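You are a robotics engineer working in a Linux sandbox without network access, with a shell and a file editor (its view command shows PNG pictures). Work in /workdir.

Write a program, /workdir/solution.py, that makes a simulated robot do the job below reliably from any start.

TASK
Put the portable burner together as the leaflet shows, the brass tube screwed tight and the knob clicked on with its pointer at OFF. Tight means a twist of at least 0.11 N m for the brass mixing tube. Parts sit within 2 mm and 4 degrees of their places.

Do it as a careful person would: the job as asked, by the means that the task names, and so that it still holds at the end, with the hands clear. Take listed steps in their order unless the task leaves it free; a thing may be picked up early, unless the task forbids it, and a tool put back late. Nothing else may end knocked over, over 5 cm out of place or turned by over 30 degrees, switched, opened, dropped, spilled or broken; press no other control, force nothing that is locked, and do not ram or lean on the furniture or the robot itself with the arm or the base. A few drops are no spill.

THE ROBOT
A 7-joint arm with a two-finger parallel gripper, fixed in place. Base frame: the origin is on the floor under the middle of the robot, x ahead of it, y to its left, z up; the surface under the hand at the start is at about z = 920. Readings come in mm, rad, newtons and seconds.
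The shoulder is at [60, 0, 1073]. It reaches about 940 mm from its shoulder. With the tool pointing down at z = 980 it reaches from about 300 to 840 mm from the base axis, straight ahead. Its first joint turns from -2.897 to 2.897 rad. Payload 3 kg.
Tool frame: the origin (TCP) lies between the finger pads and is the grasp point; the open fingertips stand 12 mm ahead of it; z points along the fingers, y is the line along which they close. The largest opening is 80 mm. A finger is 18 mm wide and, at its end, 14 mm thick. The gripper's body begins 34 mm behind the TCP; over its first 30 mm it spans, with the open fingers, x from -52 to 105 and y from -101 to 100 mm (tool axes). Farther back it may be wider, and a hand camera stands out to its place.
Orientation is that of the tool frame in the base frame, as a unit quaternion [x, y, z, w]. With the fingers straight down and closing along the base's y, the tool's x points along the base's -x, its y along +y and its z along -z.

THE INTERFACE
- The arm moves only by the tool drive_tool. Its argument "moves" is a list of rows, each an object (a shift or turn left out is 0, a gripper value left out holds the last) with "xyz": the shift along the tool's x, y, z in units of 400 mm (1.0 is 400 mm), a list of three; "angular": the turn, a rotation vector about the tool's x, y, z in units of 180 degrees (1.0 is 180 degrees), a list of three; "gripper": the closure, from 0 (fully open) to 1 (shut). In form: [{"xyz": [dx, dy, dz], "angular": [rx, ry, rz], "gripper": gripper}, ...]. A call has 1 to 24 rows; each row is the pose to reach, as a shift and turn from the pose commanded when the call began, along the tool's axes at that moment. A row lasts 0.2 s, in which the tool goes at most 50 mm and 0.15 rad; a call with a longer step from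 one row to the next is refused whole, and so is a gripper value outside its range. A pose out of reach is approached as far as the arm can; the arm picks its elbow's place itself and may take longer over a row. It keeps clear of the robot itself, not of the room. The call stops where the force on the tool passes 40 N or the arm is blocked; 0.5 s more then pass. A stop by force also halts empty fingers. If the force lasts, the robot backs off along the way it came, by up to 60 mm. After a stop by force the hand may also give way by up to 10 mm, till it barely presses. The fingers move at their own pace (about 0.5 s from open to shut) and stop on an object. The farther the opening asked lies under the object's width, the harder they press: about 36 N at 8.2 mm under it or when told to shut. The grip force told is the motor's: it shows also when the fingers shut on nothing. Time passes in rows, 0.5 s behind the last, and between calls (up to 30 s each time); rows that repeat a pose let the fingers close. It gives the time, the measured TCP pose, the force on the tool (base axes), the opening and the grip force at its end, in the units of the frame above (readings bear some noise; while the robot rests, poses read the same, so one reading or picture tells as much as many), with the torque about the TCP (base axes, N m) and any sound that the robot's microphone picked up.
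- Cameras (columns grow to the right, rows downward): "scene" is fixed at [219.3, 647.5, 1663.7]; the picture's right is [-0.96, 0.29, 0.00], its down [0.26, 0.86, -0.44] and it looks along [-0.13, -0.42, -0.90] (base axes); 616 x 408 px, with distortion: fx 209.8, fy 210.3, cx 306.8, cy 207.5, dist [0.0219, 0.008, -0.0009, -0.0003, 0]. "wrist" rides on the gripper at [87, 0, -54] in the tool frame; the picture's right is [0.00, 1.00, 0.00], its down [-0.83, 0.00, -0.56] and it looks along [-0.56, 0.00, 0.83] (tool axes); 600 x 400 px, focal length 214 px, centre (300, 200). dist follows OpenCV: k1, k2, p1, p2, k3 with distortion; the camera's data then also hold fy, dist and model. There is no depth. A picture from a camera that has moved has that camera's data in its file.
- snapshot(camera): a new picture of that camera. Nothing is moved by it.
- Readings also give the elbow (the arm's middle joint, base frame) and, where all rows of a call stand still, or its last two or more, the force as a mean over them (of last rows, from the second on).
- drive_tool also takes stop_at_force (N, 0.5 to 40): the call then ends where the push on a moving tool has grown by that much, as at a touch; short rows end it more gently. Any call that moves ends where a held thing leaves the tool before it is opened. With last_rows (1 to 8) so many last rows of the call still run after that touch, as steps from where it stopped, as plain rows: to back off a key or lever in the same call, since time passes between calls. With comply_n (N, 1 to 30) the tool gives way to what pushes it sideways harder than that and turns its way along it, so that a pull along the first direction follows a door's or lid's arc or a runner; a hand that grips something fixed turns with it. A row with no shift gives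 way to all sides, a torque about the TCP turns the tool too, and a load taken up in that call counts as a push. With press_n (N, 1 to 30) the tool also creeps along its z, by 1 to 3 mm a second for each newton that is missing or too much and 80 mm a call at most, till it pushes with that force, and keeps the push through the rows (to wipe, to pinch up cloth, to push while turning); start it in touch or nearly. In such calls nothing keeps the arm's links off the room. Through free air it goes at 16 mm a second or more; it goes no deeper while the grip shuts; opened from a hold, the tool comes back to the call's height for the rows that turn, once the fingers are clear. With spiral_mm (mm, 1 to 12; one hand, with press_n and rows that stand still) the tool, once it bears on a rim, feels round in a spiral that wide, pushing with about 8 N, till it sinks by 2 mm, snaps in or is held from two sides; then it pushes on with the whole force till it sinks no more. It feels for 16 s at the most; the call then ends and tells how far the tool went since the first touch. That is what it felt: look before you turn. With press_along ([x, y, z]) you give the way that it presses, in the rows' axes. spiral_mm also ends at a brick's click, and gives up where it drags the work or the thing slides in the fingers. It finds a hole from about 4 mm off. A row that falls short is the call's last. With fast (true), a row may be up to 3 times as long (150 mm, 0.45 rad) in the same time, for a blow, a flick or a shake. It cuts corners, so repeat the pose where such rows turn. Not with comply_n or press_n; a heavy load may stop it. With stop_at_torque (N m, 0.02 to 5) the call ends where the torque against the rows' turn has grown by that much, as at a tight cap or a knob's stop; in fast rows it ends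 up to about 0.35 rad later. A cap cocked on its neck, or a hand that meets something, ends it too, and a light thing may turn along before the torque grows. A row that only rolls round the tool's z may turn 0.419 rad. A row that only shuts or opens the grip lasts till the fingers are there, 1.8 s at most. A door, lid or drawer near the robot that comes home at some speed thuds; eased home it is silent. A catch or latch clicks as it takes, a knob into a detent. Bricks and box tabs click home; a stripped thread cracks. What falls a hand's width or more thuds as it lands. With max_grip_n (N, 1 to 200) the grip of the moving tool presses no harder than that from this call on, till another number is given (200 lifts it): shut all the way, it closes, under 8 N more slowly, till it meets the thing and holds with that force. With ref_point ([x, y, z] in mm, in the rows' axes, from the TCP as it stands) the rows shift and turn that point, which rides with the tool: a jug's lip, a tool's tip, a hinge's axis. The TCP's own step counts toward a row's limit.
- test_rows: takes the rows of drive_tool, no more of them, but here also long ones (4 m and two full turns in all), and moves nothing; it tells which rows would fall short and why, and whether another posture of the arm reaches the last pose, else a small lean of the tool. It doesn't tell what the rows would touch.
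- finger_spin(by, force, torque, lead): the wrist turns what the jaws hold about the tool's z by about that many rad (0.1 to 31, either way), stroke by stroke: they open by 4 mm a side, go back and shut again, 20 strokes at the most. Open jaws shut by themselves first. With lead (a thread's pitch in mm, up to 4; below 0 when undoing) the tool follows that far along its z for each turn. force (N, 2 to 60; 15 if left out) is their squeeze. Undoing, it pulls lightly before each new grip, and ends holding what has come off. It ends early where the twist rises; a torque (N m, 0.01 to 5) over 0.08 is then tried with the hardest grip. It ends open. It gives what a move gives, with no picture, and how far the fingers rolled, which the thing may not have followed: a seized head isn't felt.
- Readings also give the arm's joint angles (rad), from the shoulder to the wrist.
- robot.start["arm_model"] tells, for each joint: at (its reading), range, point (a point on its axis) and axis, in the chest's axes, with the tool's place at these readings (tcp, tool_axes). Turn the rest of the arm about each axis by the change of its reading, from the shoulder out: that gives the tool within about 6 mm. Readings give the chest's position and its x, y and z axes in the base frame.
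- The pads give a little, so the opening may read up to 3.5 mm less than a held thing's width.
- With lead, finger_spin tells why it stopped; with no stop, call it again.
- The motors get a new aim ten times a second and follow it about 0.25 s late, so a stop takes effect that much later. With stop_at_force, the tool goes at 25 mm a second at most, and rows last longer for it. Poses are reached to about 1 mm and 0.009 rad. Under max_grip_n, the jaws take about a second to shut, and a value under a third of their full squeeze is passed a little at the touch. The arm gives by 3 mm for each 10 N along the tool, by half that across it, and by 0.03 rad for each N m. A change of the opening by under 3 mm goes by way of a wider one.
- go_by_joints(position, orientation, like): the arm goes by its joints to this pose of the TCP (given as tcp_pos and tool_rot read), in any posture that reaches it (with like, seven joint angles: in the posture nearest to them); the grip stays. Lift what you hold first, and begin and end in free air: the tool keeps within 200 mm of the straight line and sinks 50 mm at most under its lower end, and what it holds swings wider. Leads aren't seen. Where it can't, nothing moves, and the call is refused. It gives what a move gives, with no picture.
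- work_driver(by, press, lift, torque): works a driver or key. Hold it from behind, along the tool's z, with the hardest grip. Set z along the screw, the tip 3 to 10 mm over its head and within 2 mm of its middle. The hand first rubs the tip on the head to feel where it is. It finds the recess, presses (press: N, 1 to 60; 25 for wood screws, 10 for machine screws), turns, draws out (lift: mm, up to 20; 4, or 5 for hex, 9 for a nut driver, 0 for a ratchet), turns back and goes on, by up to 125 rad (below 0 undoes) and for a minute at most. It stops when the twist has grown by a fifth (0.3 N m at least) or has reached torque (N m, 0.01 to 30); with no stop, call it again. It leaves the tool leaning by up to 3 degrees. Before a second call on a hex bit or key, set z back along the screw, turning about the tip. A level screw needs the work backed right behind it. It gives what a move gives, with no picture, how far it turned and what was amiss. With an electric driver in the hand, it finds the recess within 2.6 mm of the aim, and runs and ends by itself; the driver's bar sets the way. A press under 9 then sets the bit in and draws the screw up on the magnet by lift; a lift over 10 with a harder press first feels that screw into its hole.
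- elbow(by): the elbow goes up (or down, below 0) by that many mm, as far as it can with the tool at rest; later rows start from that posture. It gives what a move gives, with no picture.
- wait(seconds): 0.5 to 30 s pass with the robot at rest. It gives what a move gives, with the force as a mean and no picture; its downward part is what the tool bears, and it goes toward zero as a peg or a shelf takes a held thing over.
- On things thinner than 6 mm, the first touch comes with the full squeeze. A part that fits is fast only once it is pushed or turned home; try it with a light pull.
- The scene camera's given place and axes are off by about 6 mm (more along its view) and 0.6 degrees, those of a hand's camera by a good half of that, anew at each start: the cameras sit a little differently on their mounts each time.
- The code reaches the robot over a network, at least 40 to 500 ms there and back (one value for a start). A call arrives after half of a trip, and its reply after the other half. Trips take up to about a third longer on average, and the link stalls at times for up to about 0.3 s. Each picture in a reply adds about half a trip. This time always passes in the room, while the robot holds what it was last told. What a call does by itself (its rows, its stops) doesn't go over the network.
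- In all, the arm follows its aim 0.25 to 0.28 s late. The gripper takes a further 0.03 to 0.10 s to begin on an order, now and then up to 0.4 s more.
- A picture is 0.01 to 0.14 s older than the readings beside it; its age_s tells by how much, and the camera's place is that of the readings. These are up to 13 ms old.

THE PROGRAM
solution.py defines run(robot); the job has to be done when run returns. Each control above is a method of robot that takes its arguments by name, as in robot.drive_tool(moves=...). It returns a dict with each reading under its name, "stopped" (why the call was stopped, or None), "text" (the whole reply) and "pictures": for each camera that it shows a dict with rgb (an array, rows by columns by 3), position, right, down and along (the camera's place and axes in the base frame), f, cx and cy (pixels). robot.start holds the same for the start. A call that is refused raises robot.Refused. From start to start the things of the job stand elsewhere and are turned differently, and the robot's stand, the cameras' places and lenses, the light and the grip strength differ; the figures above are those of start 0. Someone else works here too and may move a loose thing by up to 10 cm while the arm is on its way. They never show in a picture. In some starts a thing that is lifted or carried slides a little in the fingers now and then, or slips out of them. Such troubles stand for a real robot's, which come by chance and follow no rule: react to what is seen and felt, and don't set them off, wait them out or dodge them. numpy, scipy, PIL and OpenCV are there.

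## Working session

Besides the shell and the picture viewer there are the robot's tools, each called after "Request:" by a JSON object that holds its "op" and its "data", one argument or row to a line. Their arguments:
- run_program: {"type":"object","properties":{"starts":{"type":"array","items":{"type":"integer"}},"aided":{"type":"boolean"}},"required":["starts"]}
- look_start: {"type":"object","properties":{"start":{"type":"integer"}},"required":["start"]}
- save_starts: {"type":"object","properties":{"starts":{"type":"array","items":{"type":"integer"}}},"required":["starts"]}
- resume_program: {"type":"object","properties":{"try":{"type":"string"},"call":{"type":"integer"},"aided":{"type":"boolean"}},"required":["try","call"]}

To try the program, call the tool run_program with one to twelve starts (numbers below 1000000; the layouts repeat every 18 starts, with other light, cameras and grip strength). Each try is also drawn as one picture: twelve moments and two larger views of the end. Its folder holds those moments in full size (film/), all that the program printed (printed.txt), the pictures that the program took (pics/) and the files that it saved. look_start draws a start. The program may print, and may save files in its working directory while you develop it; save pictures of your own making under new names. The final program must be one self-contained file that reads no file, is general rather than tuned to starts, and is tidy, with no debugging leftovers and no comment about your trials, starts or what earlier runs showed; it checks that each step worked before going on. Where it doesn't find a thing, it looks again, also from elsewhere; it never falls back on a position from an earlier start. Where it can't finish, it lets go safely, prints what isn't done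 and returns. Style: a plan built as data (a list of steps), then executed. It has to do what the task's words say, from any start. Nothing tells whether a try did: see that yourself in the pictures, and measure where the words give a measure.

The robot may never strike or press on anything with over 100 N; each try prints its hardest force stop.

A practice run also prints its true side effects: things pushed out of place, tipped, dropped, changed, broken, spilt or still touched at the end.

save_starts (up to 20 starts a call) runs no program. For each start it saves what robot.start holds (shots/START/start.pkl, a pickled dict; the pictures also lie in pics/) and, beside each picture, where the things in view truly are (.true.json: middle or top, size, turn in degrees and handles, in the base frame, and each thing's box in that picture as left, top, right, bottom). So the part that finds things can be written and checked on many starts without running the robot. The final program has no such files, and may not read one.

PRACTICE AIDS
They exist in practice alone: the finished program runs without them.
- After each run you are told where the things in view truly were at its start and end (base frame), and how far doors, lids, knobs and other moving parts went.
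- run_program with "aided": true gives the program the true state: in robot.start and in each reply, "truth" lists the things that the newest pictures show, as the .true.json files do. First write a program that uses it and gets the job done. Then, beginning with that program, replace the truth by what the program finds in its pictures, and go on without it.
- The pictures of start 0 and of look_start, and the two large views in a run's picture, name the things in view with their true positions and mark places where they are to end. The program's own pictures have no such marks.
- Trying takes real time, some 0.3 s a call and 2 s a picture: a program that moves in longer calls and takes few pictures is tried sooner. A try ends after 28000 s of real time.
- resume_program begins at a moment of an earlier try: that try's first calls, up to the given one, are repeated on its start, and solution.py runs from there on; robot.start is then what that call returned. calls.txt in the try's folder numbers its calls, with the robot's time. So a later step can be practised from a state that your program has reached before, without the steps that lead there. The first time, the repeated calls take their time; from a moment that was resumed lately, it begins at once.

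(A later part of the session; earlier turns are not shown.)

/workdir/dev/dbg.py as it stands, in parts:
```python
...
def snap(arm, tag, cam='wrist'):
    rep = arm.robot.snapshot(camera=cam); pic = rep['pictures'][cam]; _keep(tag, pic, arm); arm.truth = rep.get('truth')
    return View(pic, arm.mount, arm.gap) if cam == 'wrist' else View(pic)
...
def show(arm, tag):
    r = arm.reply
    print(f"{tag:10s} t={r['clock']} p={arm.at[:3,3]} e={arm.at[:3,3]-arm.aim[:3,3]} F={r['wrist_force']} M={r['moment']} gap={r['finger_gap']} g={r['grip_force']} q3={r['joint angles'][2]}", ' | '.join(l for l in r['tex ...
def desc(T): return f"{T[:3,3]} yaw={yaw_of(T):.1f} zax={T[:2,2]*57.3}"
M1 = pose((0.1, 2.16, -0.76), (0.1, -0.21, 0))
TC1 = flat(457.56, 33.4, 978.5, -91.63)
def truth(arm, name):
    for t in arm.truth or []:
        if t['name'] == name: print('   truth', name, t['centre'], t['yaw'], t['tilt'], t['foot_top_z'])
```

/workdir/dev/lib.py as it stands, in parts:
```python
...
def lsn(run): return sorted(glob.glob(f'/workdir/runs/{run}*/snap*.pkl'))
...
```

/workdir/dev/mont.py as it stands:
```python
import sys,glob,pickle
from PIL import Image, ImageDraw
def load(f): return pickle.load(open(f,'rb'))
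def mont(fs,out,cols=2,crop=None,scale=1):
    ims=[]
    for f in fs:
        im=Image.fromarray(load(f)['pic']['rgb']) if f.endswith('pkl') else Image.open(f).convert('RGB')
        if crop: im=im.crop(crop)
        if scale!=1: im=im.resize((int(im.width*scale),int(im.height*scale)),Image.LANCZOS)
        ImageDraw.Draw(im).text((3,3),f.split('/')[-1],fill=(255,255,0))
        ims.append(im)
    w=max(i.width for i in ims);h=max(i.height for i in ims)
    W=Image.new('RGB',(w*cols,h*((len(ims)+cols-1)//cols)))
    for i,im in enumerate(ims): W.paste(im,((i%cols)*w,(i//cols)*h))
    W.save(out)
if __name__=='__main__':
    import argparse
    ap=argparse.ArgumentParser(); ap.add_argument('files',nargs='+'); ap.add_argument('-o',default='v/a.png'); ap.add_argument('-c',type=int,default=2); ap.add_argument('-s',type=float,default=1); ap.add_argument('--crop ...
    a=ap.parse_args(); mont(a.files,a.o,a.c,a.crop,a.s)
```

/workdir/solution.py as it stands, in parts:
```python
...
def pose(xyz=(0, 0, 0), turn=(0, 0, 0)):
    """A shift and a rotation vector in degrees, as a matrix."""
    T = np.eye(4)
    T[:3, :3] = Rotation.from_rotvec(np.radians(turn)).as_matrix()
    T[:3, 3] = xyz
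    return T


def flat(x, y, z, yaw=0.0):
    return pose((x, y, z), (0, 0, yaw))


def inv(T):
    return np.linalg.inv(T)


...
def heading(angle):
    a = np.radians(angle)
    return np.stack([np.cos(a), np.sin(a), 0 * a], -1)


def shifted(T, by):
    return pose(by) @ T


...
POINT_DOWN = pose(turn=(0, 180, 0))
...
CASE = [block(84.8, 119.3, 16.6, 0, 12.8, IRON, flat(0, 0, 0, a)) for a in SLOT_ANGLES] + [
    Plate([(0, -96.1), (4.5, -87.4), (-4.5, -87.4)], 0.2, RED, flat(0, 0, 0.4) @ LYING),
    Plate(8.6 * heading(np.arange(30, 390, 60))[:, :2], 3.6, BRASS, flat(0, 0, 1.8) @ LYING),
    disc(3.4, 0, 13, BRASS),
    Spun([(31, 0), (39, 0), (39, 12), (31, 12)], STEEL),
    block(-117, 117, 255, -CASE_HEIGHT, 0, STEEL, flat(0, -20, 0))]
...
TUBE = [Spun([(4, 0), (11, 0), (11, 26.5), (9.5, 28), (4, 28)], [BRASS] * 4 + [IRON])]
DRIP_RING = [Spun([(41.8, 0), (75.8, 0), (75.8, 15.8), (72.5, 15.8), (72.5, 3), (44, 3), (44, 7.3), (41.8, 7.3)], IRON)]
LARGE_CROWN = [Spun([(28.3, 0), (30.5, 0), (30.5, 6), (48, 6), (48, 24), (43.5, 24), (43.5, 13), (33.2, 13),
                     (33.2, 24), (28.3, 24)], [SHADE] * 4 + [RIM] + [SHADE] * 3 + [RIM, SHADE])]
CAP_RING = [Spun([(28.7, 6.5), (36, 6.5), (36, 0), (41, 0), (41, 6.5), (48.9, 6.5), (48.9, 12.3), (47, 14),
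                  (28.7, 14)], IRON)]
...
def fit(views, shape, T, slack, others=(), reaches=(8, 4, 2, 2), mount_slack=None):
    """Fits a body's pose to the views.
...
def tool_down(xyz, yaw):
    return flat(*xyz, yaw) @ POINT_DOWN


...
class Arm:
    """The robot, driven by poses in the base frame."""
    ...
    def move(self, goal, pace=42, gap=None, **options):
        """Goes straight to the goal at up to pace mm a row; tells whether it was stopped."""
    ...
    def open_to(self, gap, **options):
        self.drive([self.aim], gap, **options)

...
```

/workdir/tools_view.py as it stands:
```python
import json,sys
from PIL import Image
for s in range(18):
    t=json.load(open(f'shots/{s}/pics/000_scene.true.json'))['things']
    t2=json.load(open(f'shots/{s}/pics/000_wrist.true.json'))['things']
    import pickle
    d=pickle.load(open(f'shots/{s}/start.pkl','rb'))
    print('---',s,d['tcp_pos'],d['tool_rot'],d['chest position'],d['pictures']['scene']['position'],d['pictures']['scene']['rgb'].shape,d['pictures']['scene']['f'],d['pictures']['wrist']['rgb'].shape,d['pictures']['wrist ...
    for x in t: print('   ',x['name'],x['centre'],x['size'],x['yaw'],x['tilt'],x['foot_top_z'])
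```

```bash
cd /workdir && python3 tools_view.py | head -60; cat shots/1/pics/000_scene.true.json | head -80; cat runs/007_start1/printed.txt | head -60; cat runs/007_start1/calls.txt | cut -c1-200
```

```text
--- 0 [432.2, -173.2, 1225.2] [0.0, 1.0, 0.0, 0.0] [0.1, -0.2, 1073.2] [ 219.3  647.5 1663.7] (408, 616, 3) 209.8 (400, 600, 3) 214.2
    portable burner case [542.0, -50.0, 957.0] [240.0, 262.0, 74.0] -83.0 0 [920.0, 994.0]
    drip ring [543.0, 207.0, 928.0] [152.0, 152.0, 16.0] -84.0 0 [920.0, 936.0]
    large burner crown [496.0, 376.0, 932.0] [96.0, 96.0, 24.0] 84.0 0 [920.0, 944.0]
    cap ring [495.0, 557.0, 927.0] [98.0, 98.0, 14.0] 71.0 0 [920.0, 934.0]
    small burner crown [437.0, -436.0, 934.0] [34.0, 34.0, 28.0] 0.0 0 [920.0, 948.0]
    small burner cap [457.0, -278.0, 927.0] [38.0, 38.0, 15.0] -173.0 0 [920.0, 935.0]
    wok support finger [641.0, -287.0, 974.0] [71.0, 8.0, 84.0] 91.0 0 [932.0, 1016.0]
    wok support finger [695.0, -286.0, 974.0] [71.0, 8.0, 84.0] 91.0 0 [932.0, 1016.0]
    wok support finger [643.0, -398.0, 974.0] [71.0, 8.0, 84.0] -89.0 0 [932.0, 1016.0]
    wok support finger [697.0, -397.0, 974.0] [71.0, 8.0, 84.0] -89.0 0 [932.0, 1016.0]
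    brass mixing tube [566.0, -389.0, 934.0] [22.0, 22.0, 28.0] -72.0 0 [920.0, 948.0]
    gas knob [505.0, -366.0, 931.0] [36.0, 36.0, 22.0] -157.0 0 [920.0, 942.0]
    finger rest [669.0, -342.0, 932.0] [200.0, 90.0, 25.0] -89.0 0 [920.0, 945.0]
--- 1 [443.5, -216.2, 1240.8] [0.0, 1.0, 0.0, 0.0] [-0.1, 0.0, 1072.9] [ 222.7  498.5 1664. ] (408, 616, 3) 292.1 (400, 600, 3) 214.2
    portable burner case [438.0, 34.0, 957.0] [240.0, 262.0, 74.0] -92.0 0 [920.0, 994.0]
    drip ring [419.0, 264.0, 928.0] [152.0, 152.0, 16.0] -80.0 0 [920.0, 936.0]
    large burner crown [428.0, 441.0, 932.0] [96.0, 96.0, 24.0] 70.0 0 [920.0, 944.0]
    cap ring [431.0, 574.0, 927.0] [98.0, 98.0, 14.0] 6.0 0 [920.0, 934.0]
    small burner crown [446.0, -144.0, 934.0] [34.0, 34.0, 28.0] 121.0 0 [920.0, 948.0]
    small burner cap [351.0, -272.0, 927.0] [38.0, 38.0, 15.0] -118.0 0 [920.0, 935.0]
    wok support finger [511.0, -173.0, 974.0] [71.0, 8.0, 84.0] 90.0 0 [932.0, 1016.0]
    wok support finger [565.0, -173.0, 974.0] [71.0, 8.0, 84.0] 90.0 0 [932.0, 1016.0]
    wok support finger [511.0, -284.0, 974.0] [71.0, 8.0, 84.0] -90.0 0 [932.0, 1016.0]
    wok support finger [565.0, -284.0, 974.0] [71.0, 8.0, 84.0] -90.0 0 [932.0, 1016.0]
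    brass mixing tube [361.0, -135.0, 934.0] [22.0, 22.0, 28.0] 93.0 0 [920.0, 948.0]
    gas knob [451.0, -230.0, 931.0] [36.0, 36.0, 22.0] -62.0 0 [920.0, 942.0]
    finger rest [538.0, -229.0, 932.0] [200.0, 90.0, 25.0] -90.0 0 [920.0, 945.0]
    portable burner leaflet [779.0, -136.0, 1053.0] [420.0, 193.0, 265.0] -103.0 0 [920.0, 1185.0]
--- 2 [449.5, -88.1, 1215.5] [0.0, 1.0, 0.0, 0.0] [0.0, 0.1, 1073.1] [ 398.6  647.  1664.1] (408, 616, 3) 245.4 (400, 600, 3) 214.2
    portable burner case [505.0, 52.0, 957.0] [240.0, 262.0, 74.0] -85.0 0 [920.0, 994.0]
    drip ring [437.0, 278.0, 928.0] [152.0, 152.0, 16.0] -88.0 0 [920.0, 936.0]
    large burner crown [437.0, 434.0, 932.0] [96.0, 96.0, 24.0] -76.0 0 [920.0, 944.0]
    cap ring [429.0, 580.0, 927.0] [98.0, 98.0, 14.0] 100.0 0 [920.0, 934.0]
    small burner crown [745.0, -241.0, 934.0] [34.0, 34.0, 28.0] -150.0 0 [920.0, 948.0]
    small burner cap [376.0, -228.0, 927.0] [38.0, 38.0, 15.0] 143.0 0 [920.0, 935.0]
    wok support finger [556.0, -194.0, 974.0] [71.0, 8.0, 84.0] 98.0 0 [932.0, 1016.0]
    wok support finger [610.0, -187.0, 974.0] [71.0, 8.0, 84.0] 98.0 0 [932.0, 1016.0]
    wok support finger [571.0, -304.0, 974.0] [71.0, 8.0, 84.0] -82.0 0 [932.0, 1016.0]
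    wok support finger [625.0, -297.0, 974.0] [71.0, 8.0, 84.0] -82.0 0 [932.0, 1016.0]
    brass mixing tube [440.0, -134.0, 934.0] [22.0, 22.0, 28.0] -80.0 0 [920.0, 948.0]
    gas knob [491.0, -243.0, 931.0] [36.0, 36.0, 22.0] 166.0 0 [920.0, 942.0]
    finger rest [591.0, -245.0, 932.0] [200.0, 90.0, 25.0] -82.0 0 [920.0, 945.0]
--- 3 [459.3, -16.4, 1281.3] [0.0, 1.0, 0.0, 0.0] [-0.1, 0.2, 1073.0] [ 397.9  647.3 1664.2] (408, 616, 3) 241.3 (400, 600, 3) 214.2
    portable burner case [410.0, 350.0, 957.0] [240.0, 262.0, 74.0] -49.0 0 [920.0, 994.0]
    drip ring [213.0, 479.0, 928.0] [152.0, 152.0, 16.0] 51.0 0 [920.0, 936.0]
    large burner crown [72.0, 569.0, 932.0] [96.0, 96.0, 24.0] -38.0 0 [920.0, 944.0]
    cap ring [2.0, 699.0, 927.0] [98.0, 98.0, 14.0] 157.0 0 [920.0, 934.0]
    small burner crown [633.0, 164.0, 934.0] [34.0, 34.0, 28.0] -116.0 0 [920.0, 948.0]
    small burner cap [458.0, 147.0, 927.0] [38.0, 38.0, 15.0] 19.0 0 [920.0, 935.0]
    wok support finger [671.0, 301.0, 974.0] [71.0, 8.0, 84.0] 123.0 0 [932.0, 1016.0]
    wok support finger [716.0, 330.0, 974.0] [71.0, 8.0, 84.0] 123.0 0 [932.0, 1016.0]
    wok support finger [731.0, 208.0, 974.0] [71.0, 8.0, 84.0] -57.0 0 [932.0, 1016.0]
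    wok support finger [777.0, 237.0, 974.0] [71.0, 8.0, 84.0] -57.0 0 [932.0, 1016.0]
    brass mixing tube [554.0, 153.0, 934.0] [22.0, 22.0, 28.0] -2.0 0 [920.0, 948.0]
    gas knob [734.0, 93.0, 931.0] [36.0, 36.0, 22.0] -79.0 0 [920.0, 942.0]
--- 4 [350.4, 397.9, 1220.9] [0.0, 1.0, 0.0, 0.0] [-0.0, -0.0, 1073.2] [ 398.9  648.5 1663.4] (408, 616, 3) 298.7 (400, 600, 3) 214.2
    portable burner case [446.0, 456.0, 957.0] [240.0, 262.0, 74.0] -45.0 0 [920.0, 994.0]
    drip ring [295.0, 617.0, 928.0] [152.0, 152.0, 16.0] -38.0 0 [920.0, 936.0]
    large burner crown [110.0, 667.0, 932.0] [96.0, 96.0, 24.0] -37.0 0 [920.0, 944.0]
{"time_s": 0.0, "things": [{"name": "portable burner case", "centre": [438.0, 34.0, 957.0], "size": [240.0, 262.0, 74.0], "yaw": -92.0, "tilt": 0, "foot_top_z": [920.0, 994.0], "box": [351, 171, 484, 286]}, {"name": "drip ring", "centre": [419.0, 264.0, 928.0], "size": [152.0, 152.0, 16.0], "yaw": -80.0, "tilt": 0, "foot_top_z": [920.0, 936.0], "box": [319, 243, 377, 301]}, {"name": "large burner crown", "centre": [428.0, 441.0, 932.0], "size": [96.0, 96.0, 24.0], "yaw": 70.0, "tilt": 0, "foot_top_z": [920.0, 944.0], "box": [265, 280, 305, 322]}, {"name": "cap ring", "centre": [431.0, 574.0, 927.0], "size": [98.0, 98.0, 14.0], "yaw": 6.0, "tilt": 0, "foot_top_z": [920.0, 934.0], "box": [212, 307, 256, 352]}, {"name": "small burner crown", "centre": [446.0, -144.0, 934.0], "size": [34.0, 34.0, 28.0], "yaw": 121.0, "tilt": 0, "foot_top_z": [920.0, 948.0], "box": [447, 192, 464, 207]}, {"name": "small burner cap", "centre": [351.0, -272.0, 927.0], "size": [38.0, 38.0, 15.0], "yaw": -118.0, "tilt": 0, "foot_top_z": [920.0, 935.0], "box": [503, 200, 519, 212]}, {"name": "wok support finger", "centre": [511.0, -173.0, 974.0], "size": [71.0, 8.0, 84.0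], "yaw": 90.0, "tilt": 0, "foot_top_z": [932.0, 1016.0], "box": [439, 162, 465, 184]}, {"name": "wok support finger", "centre": [565.0, -173.0, 974.0], "size": [71.0, 8.0, 84.0], "yaw": 90.0, "tilt": 0, "foot_top_z": [932.0, 1016.0], "box": [427, 151, 453, 173]}, {"name": "wok support finger", "centre": [511.0, -284.0, 974.0], "size": [71.0, 8.0, 84.0], "yaw": -90.0, "tilt": 0, "foot_top_z": [932.0, 1016.0], "box": [473, 145, 495, 166]}, {"name": "wok support finger", "centre": [565.0, -284.0, 974.0], "size": [71.0, 8.0, 84.0], "yaw": -90.0, "tilt": 0, "foot_top_z": [932.0, 1016.0], "box": [460, 134, 481, 155]}, {"name": "brass mixing tube", "centre": [361.0, -135.0, 934.0], "size": [22.0, 22.0, 28.0], "yaw": 93.0, "tilt": 0, "foot_top_z": [920.0, 948.0], "box": [469, 216, 482, 228]}, {"name": "gas knob", "centre": [451.0, -230.0, 931.0], "size": [36.0, 36.0, 22.0], "yaw": -62.0, "tilt": 0, "foot_top_z": [920.0, 942.0], "box": [467, 182, 482, 195]}, {"name": "finger rest", "centre": [538.0, -229.0, 932.0], "size": [200.0, 90.0, 25.0], "yaw": -90.0, "tilt": 0, "foot_top_z": [920.0, 945.0], "box": [420, 149, 487, 193]}, {"name": "portable burner leaflet", "centre": [779.0, -136.0, 1053.0], "size": [420.0, 193.0, 265.0], "yaw": -103.0, "tilt": 0, "foot_top_z": [920.0, 1185.0], "box": [320, 43, 462, 168]}]}hover      t=3.5 p=[ 361.2 -134.3 1000.2] e=[0.2 0.7 0.2] F=[1.0, 0.5, 0.7] M=[0.04, 0.0, -0.03] gap=40.1 g=0.1 q3=-0.293 
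[ 361.51 -135.06  920.  ] yaw=0.0 zax=[0. 0.] 0.5641025641025641 78
down       t=7.2 p=[ 361.5 -135.   944.1] e=[-0.01  0.06  0.1 ] F=[-0.2, 0.6, -0.3] M=[0.03, 0.0, 0.0] gap=40.1 g=0.1 q3=-0.328 
shut       t=8.3 p=[ 361.5 -135.   944. ] e=[-0.01  0.06  0.  ] F=[-0.2, -0.4, -0.9] M=[0.03, -0.04, 0.02] gap=21.4 g=33.7 q3=-0.33 mean force: [-0.01, 0.08, -0.13]
up         t=10.7 p=[ 362.  -135.2 1053.8] e=[ 0.49 -0.14 -0.2 ] F=[-0.1, -0.7, -0.5] M=[0.0, 0.02, -0.02] gap=21.4 g=34.1 q3=-0.257 
[-1.06 -0.08 24.34] yaw=90.2 zax=[-0.94 -0.26] 0.9318181818181818 44
over       t=13.9 p=[ 458.4   33.4 1037.8] e=[0.84 0.   0.3 ] F=[0.6, -0.7, 0.2] M=[0.0, 0.0, 0.01] gap=21.4 g=34.3 q3=-0.002 
[-0.87 -0.   24.01] yaw=90.2 zax=[-1.59 -0.06] 0.6976744186046512 43
[457.28  33.19 978.5 ] yaw=-91.6 zax=[0. 0.] 0.9883268482490273 257
near       t=16.3 p=[ 457.9   32.3 1019.8] e=[ 0.34 -1.1   0.3 ] F=[0.3, 0.1, -1.3] M=[0.0, -0.02, 0.02] gap=21.4 g=34.0 q3=-0.003 
touch      t=18.6 p=[ 457.5   33.9 1010.3] e=[0. 0. 0.] F=[0.2, -0.1, 0.2] M=[0.0, 0.03, -0.02] gap=21.4 g=34.6 q3=-0.002 stopped in row 8: the force on the tool changed by as much as was asked; the commanded pose now lies on the row's line, as far along as the tool got
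   truth brass mixing tube [457.0, 34.0, 1000.0] 94.0 0 [986.0, 1014.0]
spiral     t=23.9 p=[ 457.5   33.9 1010.3] e=[0. 0. 0.] F=[-0.2, -0.4, 0.4] M=[-0.01, -0.07, -0.03] gap=21.4 g=33.6 q3=-0.003 mean force: [-0.58, 0.59, 4.08] | the tool went since the first touch: [0.0, 0.0, 0.0] | stopped in row 3: it sank and bears again, or is held from two sides; the commanded pose is now the measured one
   truth brass mixing tube [457.0, 34.0, 1000.0] 93.0 0 [986.0, 1014.0]
spin       t=92.9 p=[ 457.9   32.8 1005.9] e=[0. 0. 0.] F=[-0.7, 0.3, -0.1] M=[0.04, -0.02, -0.01] gap=34.0 g=0.1 q3=0.49 mean force: [-0.01, 0.02, 0.07] | fingers rolled: 18.85 | strokes: 8 | stopped: the twist at the wrist rose to the torque asked for
   truth brass mixing tube [457.0, 34.0, 996.0] 96.0 0 [982.0, 1010.0]
spin       t=104.7 p=[ 457.8   32.8 1005.9] e=[0. 0. 0.] F=[-0.5, 0.4, -0.3] M=[0.03, 0.05, 0.0] gap=32.9 g=0.0 q3=0.489 mean force: [0.28, -0.16, -0.09] | fingers rolled: 0.017 | strokes: 2 | stopped: the twist at the wrist rose to the torque asked for
   truth brass mixing tube [457.0, 34.0, 996.0] 95.0 0 [982.0, 1010.0]
spin       t=115.9 p=[ 457.9   32.7 1006. ] e=[0. 0. 0.] F=[0.3, 0.2, -0.3] M=[-0.02, 0.01, -0.02] gap=32.9 g=0.2 q3=0.487 mean force: [0.11, 0.04, 0.1] | fingers rolled: 0.017 | strokes: 2 | stopped: the twist at the wrist rose to the torque asked for
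   truth brass mixing tube [457.0, 33.0, 996.0] 93.0 0 [982.0, 1010.0]
1 3.5 s drive_tool
2 3.7 s snapshot
3 7.2 s drive_tool
4 8.3 s drive_tool
5 10.7 s drive_tool
6 11.0 s snapshot
7 13.9 s drive_tool
8 14.2 s snapshot
9 16.3 s drive_tool
10 18.6 s drive_tool
11 18.8 s snapshot
12 23.9 s drive_tool
13 24.2 s snapshot
14 92.9 s finger_spin
15 93.1 s snapshot
16 104.7 s finger_spin
17 105.0 s snapshot
18 115.9 s finger_spin
19 116.2 s snapshotTraceback (most recent call last):
  File "/workdir/tools_view.py", line 9, in <module>
    for x in t: print('   ',x['name'],x['centre'],x['size'],x['yaw'],x['tilt'],x['foot_top_z'])
                ~~~~~^^^^^^^^^^^^^^^^^^^^^^^^^^^^^^^^^^^^^^^^^^^^^^^^^^^^^^^^^^^^^^^^^^^^^^^^^^
BrokenPipeError: [Errno 32] Broken pipe
```

View /workdir/start0/pics/000_scene.png

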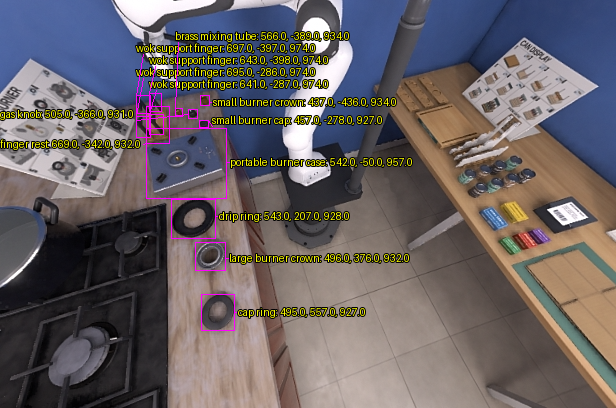

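View /workdir/start0/pics/000_wrist.png

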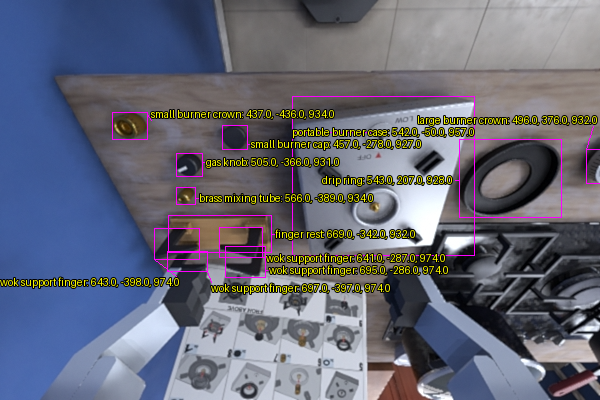

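```bash
cd /workdir && cat >> dev/dbg.py <<'EOF'
def ring_cycle(a, name, shape, T, radius, height, depth, open_gap, pick_yaw, place_yaw, side, seat, others, release):
    """side: +1 the ring's middle lies towards tool +y"""
    def grasp(T, yaw): return tool_down(T[:3, 3] + (0, 0, height - depth + 12) - side * radius * heading(yaw + 90), yaw)
    up = a.aim.copy(); up[2, 3] = 1090; a.move(up)
    G = grasp(T, pick_yaw)
    h = G.copy(); h[2, 3] = 1090; a.move(h, gap=open_gap)
    a.move(shifted(G, (0, 0, 45))); show(a, 'hover')
    v = snap(a, name + '_hover'); f = fit([v], shape, T, [3, 3, 0, 0, 0, 0], [(CASE, TC1)]); print(desc(f.pose), f.share, f.count)
    T = f.pose; G = grasp(T, pick_yaw)
    a.move(G, stop_at_force=6); show(a, 'down')
    a.open_to(0); show(a, 'shut')
    v = snap(a, name + '_shut'); H = inv(v.tool) @ T; print('H0', desc(H @ POINT_DOWN))
    a.move(shifted(G, (0, 0, 130)), 25); show(a, 'up')
    v = snap(a, name + '_held'); f = fit([v], shape, v.tool @ H, [2, 2, 2, 3, 3, 0], [(CASE, TC1)]); H = inv(v.tool) @ f.pose; print('H1', desc(H @ POINT_DOWN), f.share, f.count)
    P = grasp(shifted(TC1, (0, 0, seat)), place_yaw)
    a.move(shifted(P, (0, 0, 42 - seat + 8)), 30); show(a, 'over')
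    v = snap(a, name + '_over'); f = fit([v], shape, v.tool @ H, [2, 2, 2, 3, 3, 0], [(CASE, TC1)] + others); H = inv(v.tool) @ f.pose; print('H2', desc(H @ POINT_DOWN), f.share, f.count)
    c = fit([v], CASE, TC1, [2, 2, 0, 0, 0, 1], [(shape, f.pose)] + others); print('case', desc(c.pose), c.share, c.count)
    P[:2, 3] += c.pose[:2, 3] - (P @ H)[:2, 3]
    a.move(shifted(P, (0, 0, 14)), 10); show(a, 'near')
    v = snap(a, name + '_near')
    a.move(shifted(P, (0, 0, -8)), 2, stop_at_force=4); show(a, 'touch')
    v = snap(a, name + '_touch'); print('bottom', (v.tool @ H)[:3, 3] - c.pose[:3, 3]); truth(a, name)
    a.open_to(a.gap + release); show(a, 'open')
    a.move(shifted(a.aim, (0, 0, 45)), 10); show(a, 'off')
    v = snap(a, name + '_set'); truth(a, name); truth(a, 'portable burner case')
    f = fit([v], shape, shifted(c.pose, (0, 0, seat)), [2, 2, 2, 1, 1, 0], [(CASE, c.pose)] + others); print('set', desc(f.pose), f.share, f.count)
EOF
cat > dev/e6.py <<'EOF'
def run(robot):
    a = Arm(robot); a.mount = M1
    a.move(shifted(a.aim, (0, 0, 40)), 15)
    others = [(TUBE, shifted(TC1, (0, 0, 3.6)))]
    ring_cycle(a, 'drip ring', DRIP_RING, flat(419, 264, 920), 74.2, 15.8, 10, 16, 90, 90, -1, 0, others, 8)
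    others.append((DRIP_RING, TC1))
    ring_cycle(a, 'large burner crown', LARGE_CROWN, flat(428, 441, 920), 37.4, 24, 10, 36, 90, 90, -1, 6, others, 3.3)
    others.append((LARGE_CROWN, shifted(TC1, (0, 0, 6))))
    ring_cycle(a, 'cap ring', CAP_RING, flat(431, 574, 920), 38, 14, 7, 36, 90, 90, -1, 23, others, 3.3)
EOF
cat src/*.py dev/dbg.py dev/e6.py > solution.py; python3 -c "import solution"; ls runs
```

```text
002_start1
003_start1
004_start1
005_start1
006_start1
007_start1
```

Request:
{"op": "resume_program", "data": {
  "try": "007_start1",
  "call": 14,
  "aided": true
}}

```text
start 1: the program ran to its end; ended at 185 s after 55 calls; force stops 0; side effects: none; picture: runs/008_start1/film.png
truly, at the start (base frame, mm): portable burner case middle [438.0, 34.0, 957.0], turned -92.0 degrees; drip ring middle [419.0, 264.0, 928.0], turned -80.0 degrees; large burner crown middle [428.0, 441.0, 932.0], turned 70.0 degrees; cap ring middle [431.0, 574.0, 927.0], turned 6.0 degrees; small burner crown middle [446.0, -144.0, 934.0], turned 121.0 degrees; small burner cap middle [351.0, -272.0, 927.0], turned -118.0 degrees; wok support finger middle [511.0, -173.0, 974.0], turned 90.0 degrees; wok support finger middle [565.0, -173.0, 974.0], turned 90.0 degrees; wok support finger middle [511.0, -284.0, 974.0], turned -90.0 degrees; wok support finger middle [565.0, -284.0, 974.0], turned -90.0 degrees; brass mixing tube middle [361.0, -135.0, 934.0], turned 93.0 degrees; gas knob middle [451.0, -230.0, 931.0], turned -62.0 degrees; finger rest middle [538.0, -229.0, 932.0], turned -90.0 degrees; portable burner leaflet middle [779.0, -136.0, 1053.0], turned -103.0 degrees
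truly, at the end (base frame, mm): portable burner case middle [438.0, 34.0, 957.0], turned -92.0 degrees; drip ring middle [457.0, 33.0, 986.0], turned -79.0 degrees; large burner crown middle [457.0, 34.0, 994.0], turned 70.0 degrees; cap ring middle [457.0, 32.0, 1007.0], turned 5.0 degrees; brass mixing tube middle [457.0, 34.0, 996.0], turned 96.0 degrees; portable burner leaflet middle [779.0, -136.0, 1053.0], turned -103.0 degrees
 33.8 1008.8] e=[0. 0. 0.] F=[-0.7, 0.2, -0.5] M=[0.01, 0.02, -0.02] gap=23.3 g=0.1 q3=0.021 mean force: [-1.27, 0.05, 0.44]
off        t=154.0 p=[ 420.1   33.4 1053. ] e=[ 0.3 -0.4 -0.8] F=[0.4, -0.2, 0.0] M=[0.0, -0.03, -0.01] gap=23.3 g=0.0 q3=0.016 
   truth large burner crown [457.0, 34.0, 994.0] 70.0 0 [982.0, 1006.0]
   truth portable burner case [438.0, 34.0, 957.0] -92.0 0 [920.0, 994.0]
set [457.23  33.1  982.42] yaw=-91.6 zax=[-0.08 -0.06] 0.9054441260744985 349
hover      t=162.1 p=[391.8 573.2 983.6] e=[-1.2 -0.8 -0.4] F=[-0.3, 0.4, -0.2] M=[0.02, 0.03, 0.02] gap=36.3 g=0.0 q3=0.59 
[431.68 574.18 920.  ] yaw=0.0 zax=[0. 0.] 0.7391304347826086 207
down       t=165.3 p=[392.1 574.  937.4] e=[-1.58 -0.18 -1.6 ] F=[0.3, -0.4, -0.2] M=[-0.02, 0.01, -0.01] gap=36.3 g=0.0 q3=0.562 
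shut       t=166.5 p=[392.2 573.9 937.6] e=[-1.48 -0.28 -1.4 ] F=[-1.2, 0.3, 0.9] M=[0.01, -0.06, -0.01] gap=21.2 g=34.0 q3=0.562 mean force: [0.02, -0.06, -0.07]
H0 [ -0.86 -39.29  17.61] yaw=89.9 zax=[ 0.01 -0.15]
up         t=169.6 p=[ 392.6  574.  1069.1] e=[-1.08 -0.18  0.1 ] F=[0.1, -0.3, -3.5] M=[-0.04, 0.12, 0.0] gap=21.2 g=33.9 q3=0.614 
H1 [  0.1  -38.39  17.33] yaw=89.9 zax=[-0.48 -0.45] 0.7083333333333334 144
over       t=175.3 p=[ 419.5   33.1 1047.5] e=[-0.06 -0.3   0.  ] F=[-0.2, -0.7, -3.0] M=[0.01, 0.11, 0.02] gap=21.2 g=34.0 q3=0.045 
H2 [  0.05 -38.39  17.45] yaw=89.9 zax=[-0.51 -0.39] 0.7058823529411765 85
case [457.64  33.34 978.5 ] yaw=-91.6 zax=[0. 0.] 1.0 158
near       t=177.4 p=[ 419.1   33.2 1034.1] e=[-0.15 -0.19 -0.4 ] F=[-0.1, -0.5, -2.4] M=[0.01, 0.15, -0.03] gap=21.2 g=34.0 q3=0.044 
touch      t=180.8 p=[ 419.1   33.  1018.5] e=[0. 0. 0.] F=[-0.4, 0.1, -1.9] M=[0.01, 0.11, 0.03] gap=21.2 g=34.0 q3=0.044 stopped in row 11: the force on the tool changed by as much as was asked; the commanded pose now lies on the row's line, as far along as the tool got
bottom [-0.17 -0.93 22.09]
   truth cap ring [457.0, 32.0, 1008.0] 5.0 0 [1000.0, 1015.0]
open       t=182.4 p=[ 419.5   33.  1018.6] e=[0.4 0.  0.1] F=[-0.4, 0.6, -0.4] M=[-0.02, -0.01, -0.02] gap=24.7 g=0.1 q3=0.044 mean force: [-1.36, -0.11, -0.19]
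off        t=184.8 p=[ 419.4   32.7 1063.7] e=[ 0.3 -0.3  0.2] F=[-0.5, -0.3, 0.1] M=[0.01, -0.01, 0.03] gap=24.7 g=0.1 q3=0.037 
   truth cap ring [457.0, 32.0, 1007.0] 5.0 0 [1000.0, 1014.0]
   truth portable burner case [438.0, 34.0, 957.0] -92.0 0 [920.0, 994.0]
set [ 457.46   32.84 1001.17] yaw=-91.6 zax=[-0.02 -0.07] 0.08695652173913043 23
```

```bash
cd /workdir && cat runs/008_start1/printed.txt | cut -c1-260 | head -48; ls runs/008_start1; cat > /tmp/o.py <<'EOF'
exec(open('/workdir/dev/lib.py').read())
import subprocess
fs=lsn('008')
subprocess.run(['python3','/workdir/dev/mont.py']+[f for f in fs if any(k in f for k in ('hover','over','touch','set'))]+['-c','3','-s','0.9'])
EOF
python3 /tmp/o.py
```

```text
hover      t=102.9 p=[345.3 263.7 982.4] e=[ 0.5 -0.3 -0.4] F=[-0.5, -0.3, -0.5] M=[0.02, -0.03, 0.04] gap=16.0 g=0.0 q3=0.454 
[419.61 263.63 920.  ] yaw=0.0 zax=[0. 0.] 0.6053811659192825 223
down       t=106.2 p=[346.2 263.7 938.2] e=[0.79 0.07 0.4 ] F=[0.2, -0.3, -0.3] M=[0.01, 0.0, -0.03] gap=16.0 g=0.0 q3=0.482 
shut       t=107.3 p=[346.2 263.7 938.1] e=[0.79 0.07 0.3 ] F=[0.5, -0.2, 1.1] M=[0.08, -0.01, -0.03] gap=1.9 g=33.9 q3=0.482 mean force: [0.25, -0.18, -0.03]
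H0 [ -0.89 -73.47  18.24] yaw=89.7 zax=[-0.06  0.1 ]
up         t=110.3 p=[ 345.7  263.7 1067.4] e=[ 0.29  0.07 -0.4 ] F=[-0.7, -0.1, -0.7] M=[0.01, 0.09, 0.0] gap=1.9 g=33.7 q3=0.408 
H1 [ -1.67 -73.5   18.11] yaw=89.7 zax=[-0.23  0.65] 0.7284768211920529 151
over       t=113.8 p=[ 382.1   33.7 1046.2] e=[-1.26  0.3  -0.1 ] F=[0.3, 0.3, -1.8] M=[0.01, 0.08, 0.0] gap=1.9 g=33.9 q3=0.017 
H2 [ -1.84 -73.5   18.38] yaw=89.7 zax=[-0.31  0.78] 0.7518796992481203 133
case [457.55  33.26 978.5 ] yaw=-91.6 zax=[0. 0.] 1.0 121
near       t=116.5 p=[ 383.6   31.6 1010. ] e=[-0.44  0.18 -0.3 ] F=[-0.6, 0.0, -1.3] M=[-0.02, 0.1, -0.01] gap=1.9 g=34.4 q3=0.01 
touch      t=119.9 p=[383.8  31.5 995.8] e=[0. 0. 0.] F=[-1.1, 0.1, 1.4] M=[-0.11, 0.0, -0.01] gap=1.9 g=33.8 q3=0.01 stopped in row 11: the force on the tool changed by as much as was asked; the commanded pose now lies on the row's line, as far along as the t
bottom [-0.17 -0.57 -0.9 ]
   truth drip ring [457.0, 33.0, 986.0] -79.0 0 [978.0, 994.0]
open       t=121.5 p=[383.8  31.5 995.8] e=[0. 0. 0.] F=[0.0, 0.9, 0.6] M=[-0.05, 0.02, 0.01] gap=9.0 g=0.0 q3=0.01 mean force: [0.09, -0.02, 0.11]
off        t=123.8 p=[ 383.9   31.1 1040.4] e=[ 0.1 -0.4 -0.4] F=[0.0, -0.5, 0.4] M=[0.0, 0.04, 0.01] gap=9.0 g=0.1 q3=0.005 
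   truth drip ring [457.0, 33.0, 986.0] -79.0 0 [978.0, 994.0]
   truth portable burner case [438.0, 34.0, 957.0] -92.0 0 [920.0, 994.0]
set [457.58  32.27 978.7 ] yaw=-91.6 zax=[0.27 0.16] 0.7960526315789473 152
hover      t=131.2 p=[389.4 441.3 991.8] e=[-1.2  0.3  0.8] F=[-0.2, -0.3, -0.1] M=[0.01, -0.02, 0.01] gap=36.0 g=0.1 q3=0.585 
[428.03 440.45 920.  ] yaw=0.0 zax=[0. 0.] 0.8733509234828496 379
down       t=134.5 p=[389.4 440.5 946.6] e=[-1.23  0.05  0.6 ] F=[0.2, -0.9, -0.8] M=[0.0, 0.0, -0.02] gap=36.0 g=0.1 q3=0.565 
shut       t=135.7 p=[389.4 440.4 946.7] e=[-1.23 -0.05  0.7 ] F=[-0.4, -0.6, 0.3] M=[-0.01, 0.01, -0.05] gap=20.4 g=34.3 q3=0.565 mean force: [0.11, -0.31, -0.25]
H0 [ -0.01 -38.32  26.64] yaw=90.0 zax=[ 0.27 -0.1 ]
up         t=138.7 p=[ 389.4  440.9 1076.9] e=[-1.23  0.45  0.9 ] F=[-0.5, -0.3, -1.4] M=[-0.02, 0.06, -0.03] gap=20.4 g=34.4 q3=0.585 
H1 [  0.05 -37.69  26.38] yaw=90.0 zax=[ 0.25 -0.35] 0.6918032786885245 305
over       t=143.4 p=[ 419.6   33.3 1054.6] e=[-0.56 -0.1   0.1 ] F=[-0.3, 0.6, -0.9] M=[0.01, 0.07, 0.01] gap=20.4 g=33.9 q3=0.023 
H2 [ -0.05 -37.73  26.42] yaw=90.0 zax=[ 0.14 -0.35] 0.7368421052631579 304
case [457.48  33.48 978.5 ] yaw=-91.6 zax=[0. 0.] 0.9863013698630136 146
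near       t=146.2 p=[ 420.    33.3 1024.2] e=[ 0.25 -0.13 -0.3 ] F=[-0.7, -0.8, -2.7] M=[-0.02, 0.06, 0.01] gap=20.4 g=34.1 q3=0.023 
touch      t=149.7 p=[ 419.8   33.8 1008.8] e=[0. 0. 0.] F=[1.0, -0.3, 0.3] M=[0.04, -0.03, -0.03] gap=20.4 g=34.0 q3=0.021 stopped in row 12: the force on the tool changed by as much as was asked; the commanded pose now lies on the row's line, as far along as
bottom [0.35 0.23 3.83]
   truth large burner crown [458.0, 34.0, 994.0] 70.0 0 [982.0, 1006.0]
open       t=151.6 p=[ 419.8   33.8 1008.8] e=[0. 0. 0.] F=[-0.7, 0.2, -0.5] M=[0.01, 0.02, -0.02] gap=23.3 g=0.1 q3=0.021 mean force: [-1.27, 0.05, 0.44]
off        t=154.0 p=[ 420.1   33.4 1053. ] e=[ 0.3 -0.4 -0.8] F=[0.4, -0.2, 0.0] M=[0.0, -0.03, -0.01] gap=23.3 g=0.0 q3=0.016 
   truth large burner crown [457.0, 34.0, 994.0] 70.0 0 [982.0, 1006.0]
   truth portable burner case [438.0, 34.0, 957.0] -92.0 0 [920.0, 994.0]
set [457.23  33.1  982.42] yaw=-91.6 zax=[-0.08 -0.06] 0.9054441260744985 349
hover      t=162.1 p=[391.8 573.2 983.6] e=[-1.2 -0.8 -0.4] F=[-0.3, 0.4, -0.2] M=[0.02, 0.03, 0.02] gap=36.3 g=0.0 q3=0.59 
[431.68 574.18 920.  ] yaw=0.0 zax=[0. 0.] 0.7391304347826086 207
down       t=165.3 p=[392.1 574.  937.4] e=[-1.58 -0.18 -1.6 ] F=[0.3, -0.4, -0.2] M=[-0.02, 0.01, -0.01] gap=36.3 g=0.0 q3=0.562 
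shut       t=166.5 p=[392.2 573.9 937.6] e=[-1.48 -0.28 -1.4 ] F=[-1.2, 0.3, 0.9] M=[0.01, -0.06, -0.01] gap=21.2 g=34.0 q3=0.562 mean force: [0.02, -0.06, -0.07]
H0 [ -0.86 -39.29  17.61] yaw=89.9 zax=[ 0.01 -0.15]
up         t=169.6 p=[ 392.6  574.  1069.1] e=[-1.08 -0.18  0.1 ] F=[0.1, -0.3, -3.5] M=[-0.04, 0.12, 0.0] gap=21.2 g=33.9 q3=0.614 
H1 [  0.1  -38.39  17.33] yaw=89.9 zax=[-0.48 -0.45] 0.7083333333333334 144
over       t=175.3 p=[ 419.5   33.1 1047.5] e=[-0.06 -0.3   0.  ] F=[-0.2, -0.7, -3.0] M=[0.01, 0.11, 0.02] gap=21.2 g=34.0 q3=0.045 
H2 [  0.05 -38.39  17.45] yaw=89.9 zax=[-0.51 -0.39] 0.7058823529411765 85
case [457.64  33.34 978.5 ] yaw=-91.6 zax=[0. 0.] 1.0 158
calls.txt
film
film.png
pics
printed.txt
snap_001_drip ring_hover.pkl
snap_002_drip ring_shut.pkl
snap_003_drip ring_held.pkl
snap_004_drip ring_over.pkl
snap_005_drip ring_near.pkl
snap_006_drip ring_touch.pkl
snap_007_drip ring_set.pkl
snap_008_large burner crown_hover.pkl
snap_009_large burner crown_shut.pkl
snap_010_large burner crown_held.pkl
snap_011_large burner crown_over.pkl
snap_012_large burner crown_near.pkl
snap_013_large burner crown_touch.pkl
snap_014_large burner crown_set.pkl
snap_015_cap ring_hover.pkl
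snap_016_cap ring_shut.pkl
snap_017_cap ring_held.pkl
snap_018_cap ring_over.pkl
snap_019_cap ring_near.pkl
snap_020_cap ring_touch.pkl
snap_021_cap ring_set.pkl
solution.py
```

View /workdir/v/a.png

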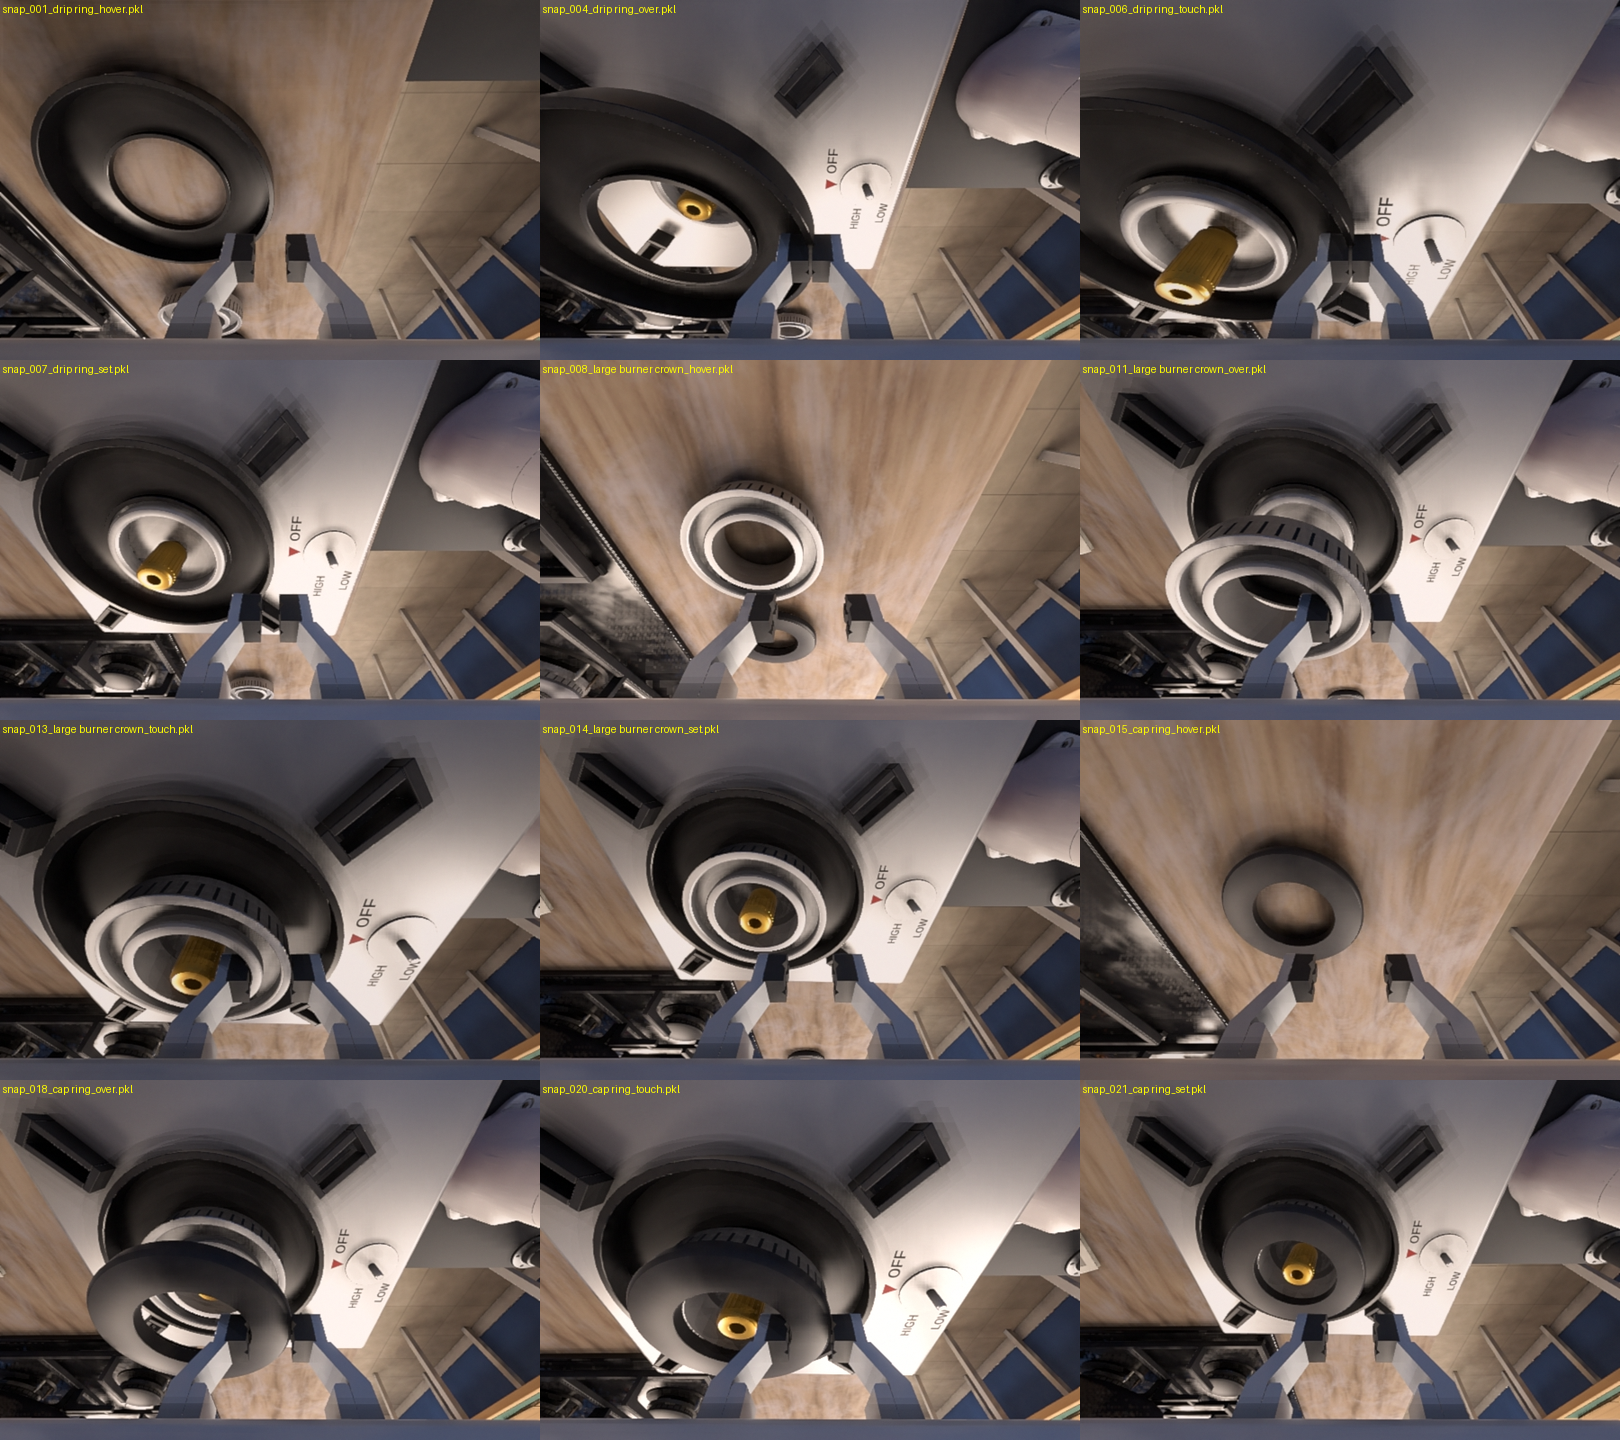

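View /workdir/runs/008_start1/film.png

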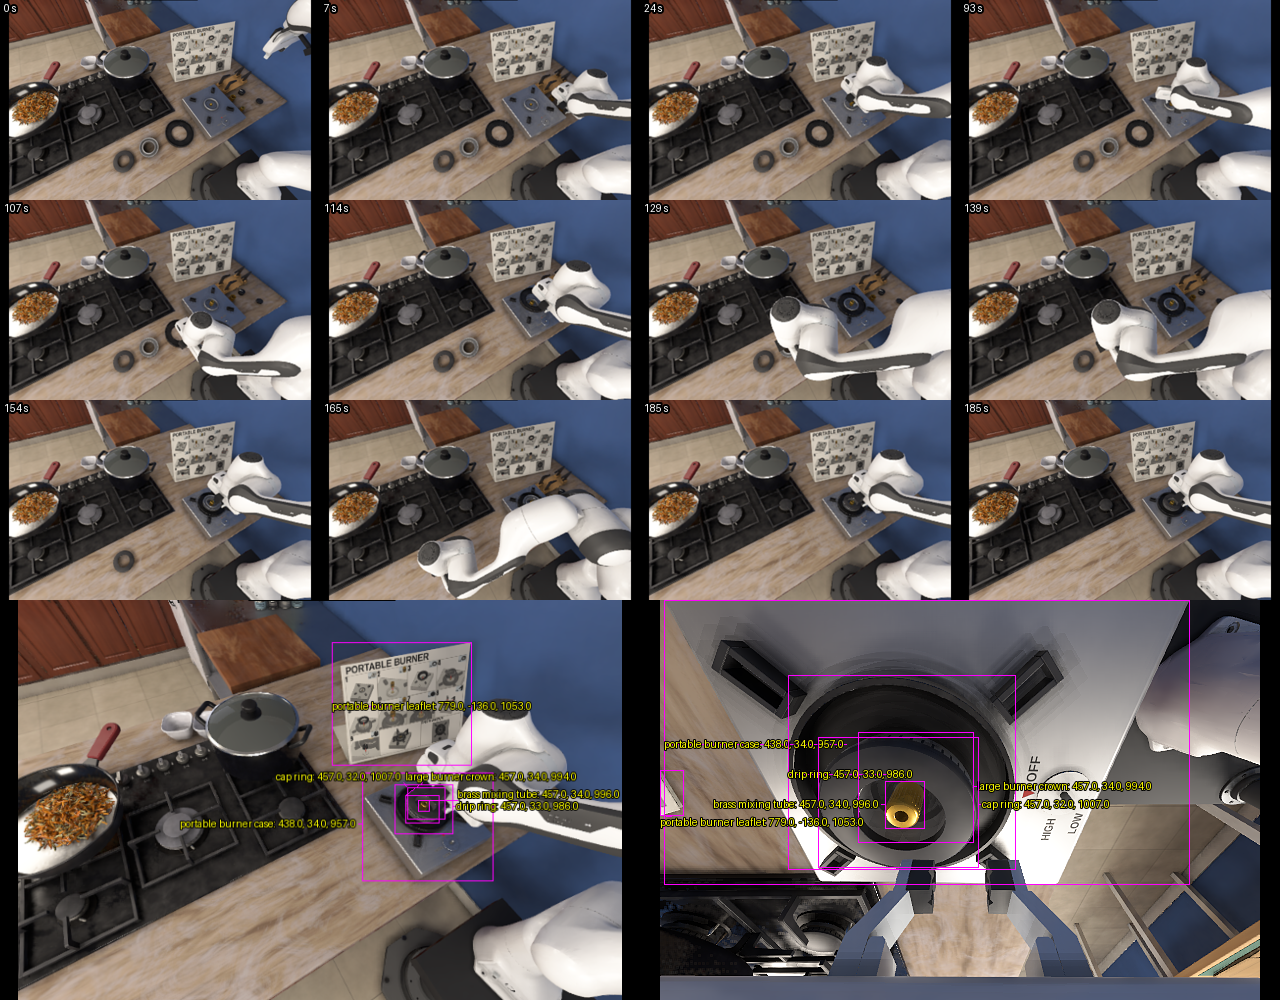

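```bash
cd /workdir && ls v; ls runs/00[3-6]*/ | grep -i -E "leaf|snap" | head -80
```

```text
a.png
b.png
scene0.png
scene1.png
scene2.png
wrist0.png
wrist1.png
wrist2.png
snap_001_all.pkl
snap_002_l105_75.pkl
snap_003_l-105_75.pkl
snap_004_l105_0.pkl
snap_005_l-105_0.pkl
snap_006_l105_-65.pkl
snap_007_l-105_-65.pkl
snap_001_case_top.pkl
snap_002_jet_top.pkl
snap_003_stem_top.pkl
snap_004_jet_obl.pkl
snap_005_stem_obl.pkl
snap_006_drip_top.pkl
snap_007_drip_obl.pkl
snap_008_lcrown_top.pkl
snap_009_lcrown_obl.pkl
snap_010_capring_top.pkl
snap_011_capring_obl.pkl
snap_012_tube_top.pkl
snap_013_scrown_top.pkl
snap_014_knob_top.pkl
snap_015_scap_top.pkl
snap_016_small_obl.pkl
snap_017_rest_top.pkl
snap_018_rest_obl.pkl
snap_019_scene.pkl
snap_001_g0.3.pkl
snap_002_g0.6.pkl
snap_003_g0.9.pkl
snap_004_g1.0.pkl
snap_005_body0.pkl
snap_006_body90.pkl
snap_007_body180.pkl
snap_001_c0.pkl
snap_002_c1.pkl
snap_003_c2.pkl
snap_004_c3.pkl
snap_005_c4.pkl
snap_006_c5.pkl
snap_007_c6.pkl
snap_008_c7.pkl
snap_009_c8.pkl
snap_010_c9.pkl
snap_011_c10.pkl
snap_012_c11.pkl
snap_013_drip.pkl
snap_014_drip2.pkl
snap_015_lcrown.pkl
snap_016_lcrown2.pkl
snap_017_capring.pkl
snap_018_capring2.pkl
snap_019_scap.pkl
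snap_020_rest.pkl
snap_021_rest2.pkl
snap_022_rest3.pkl
```

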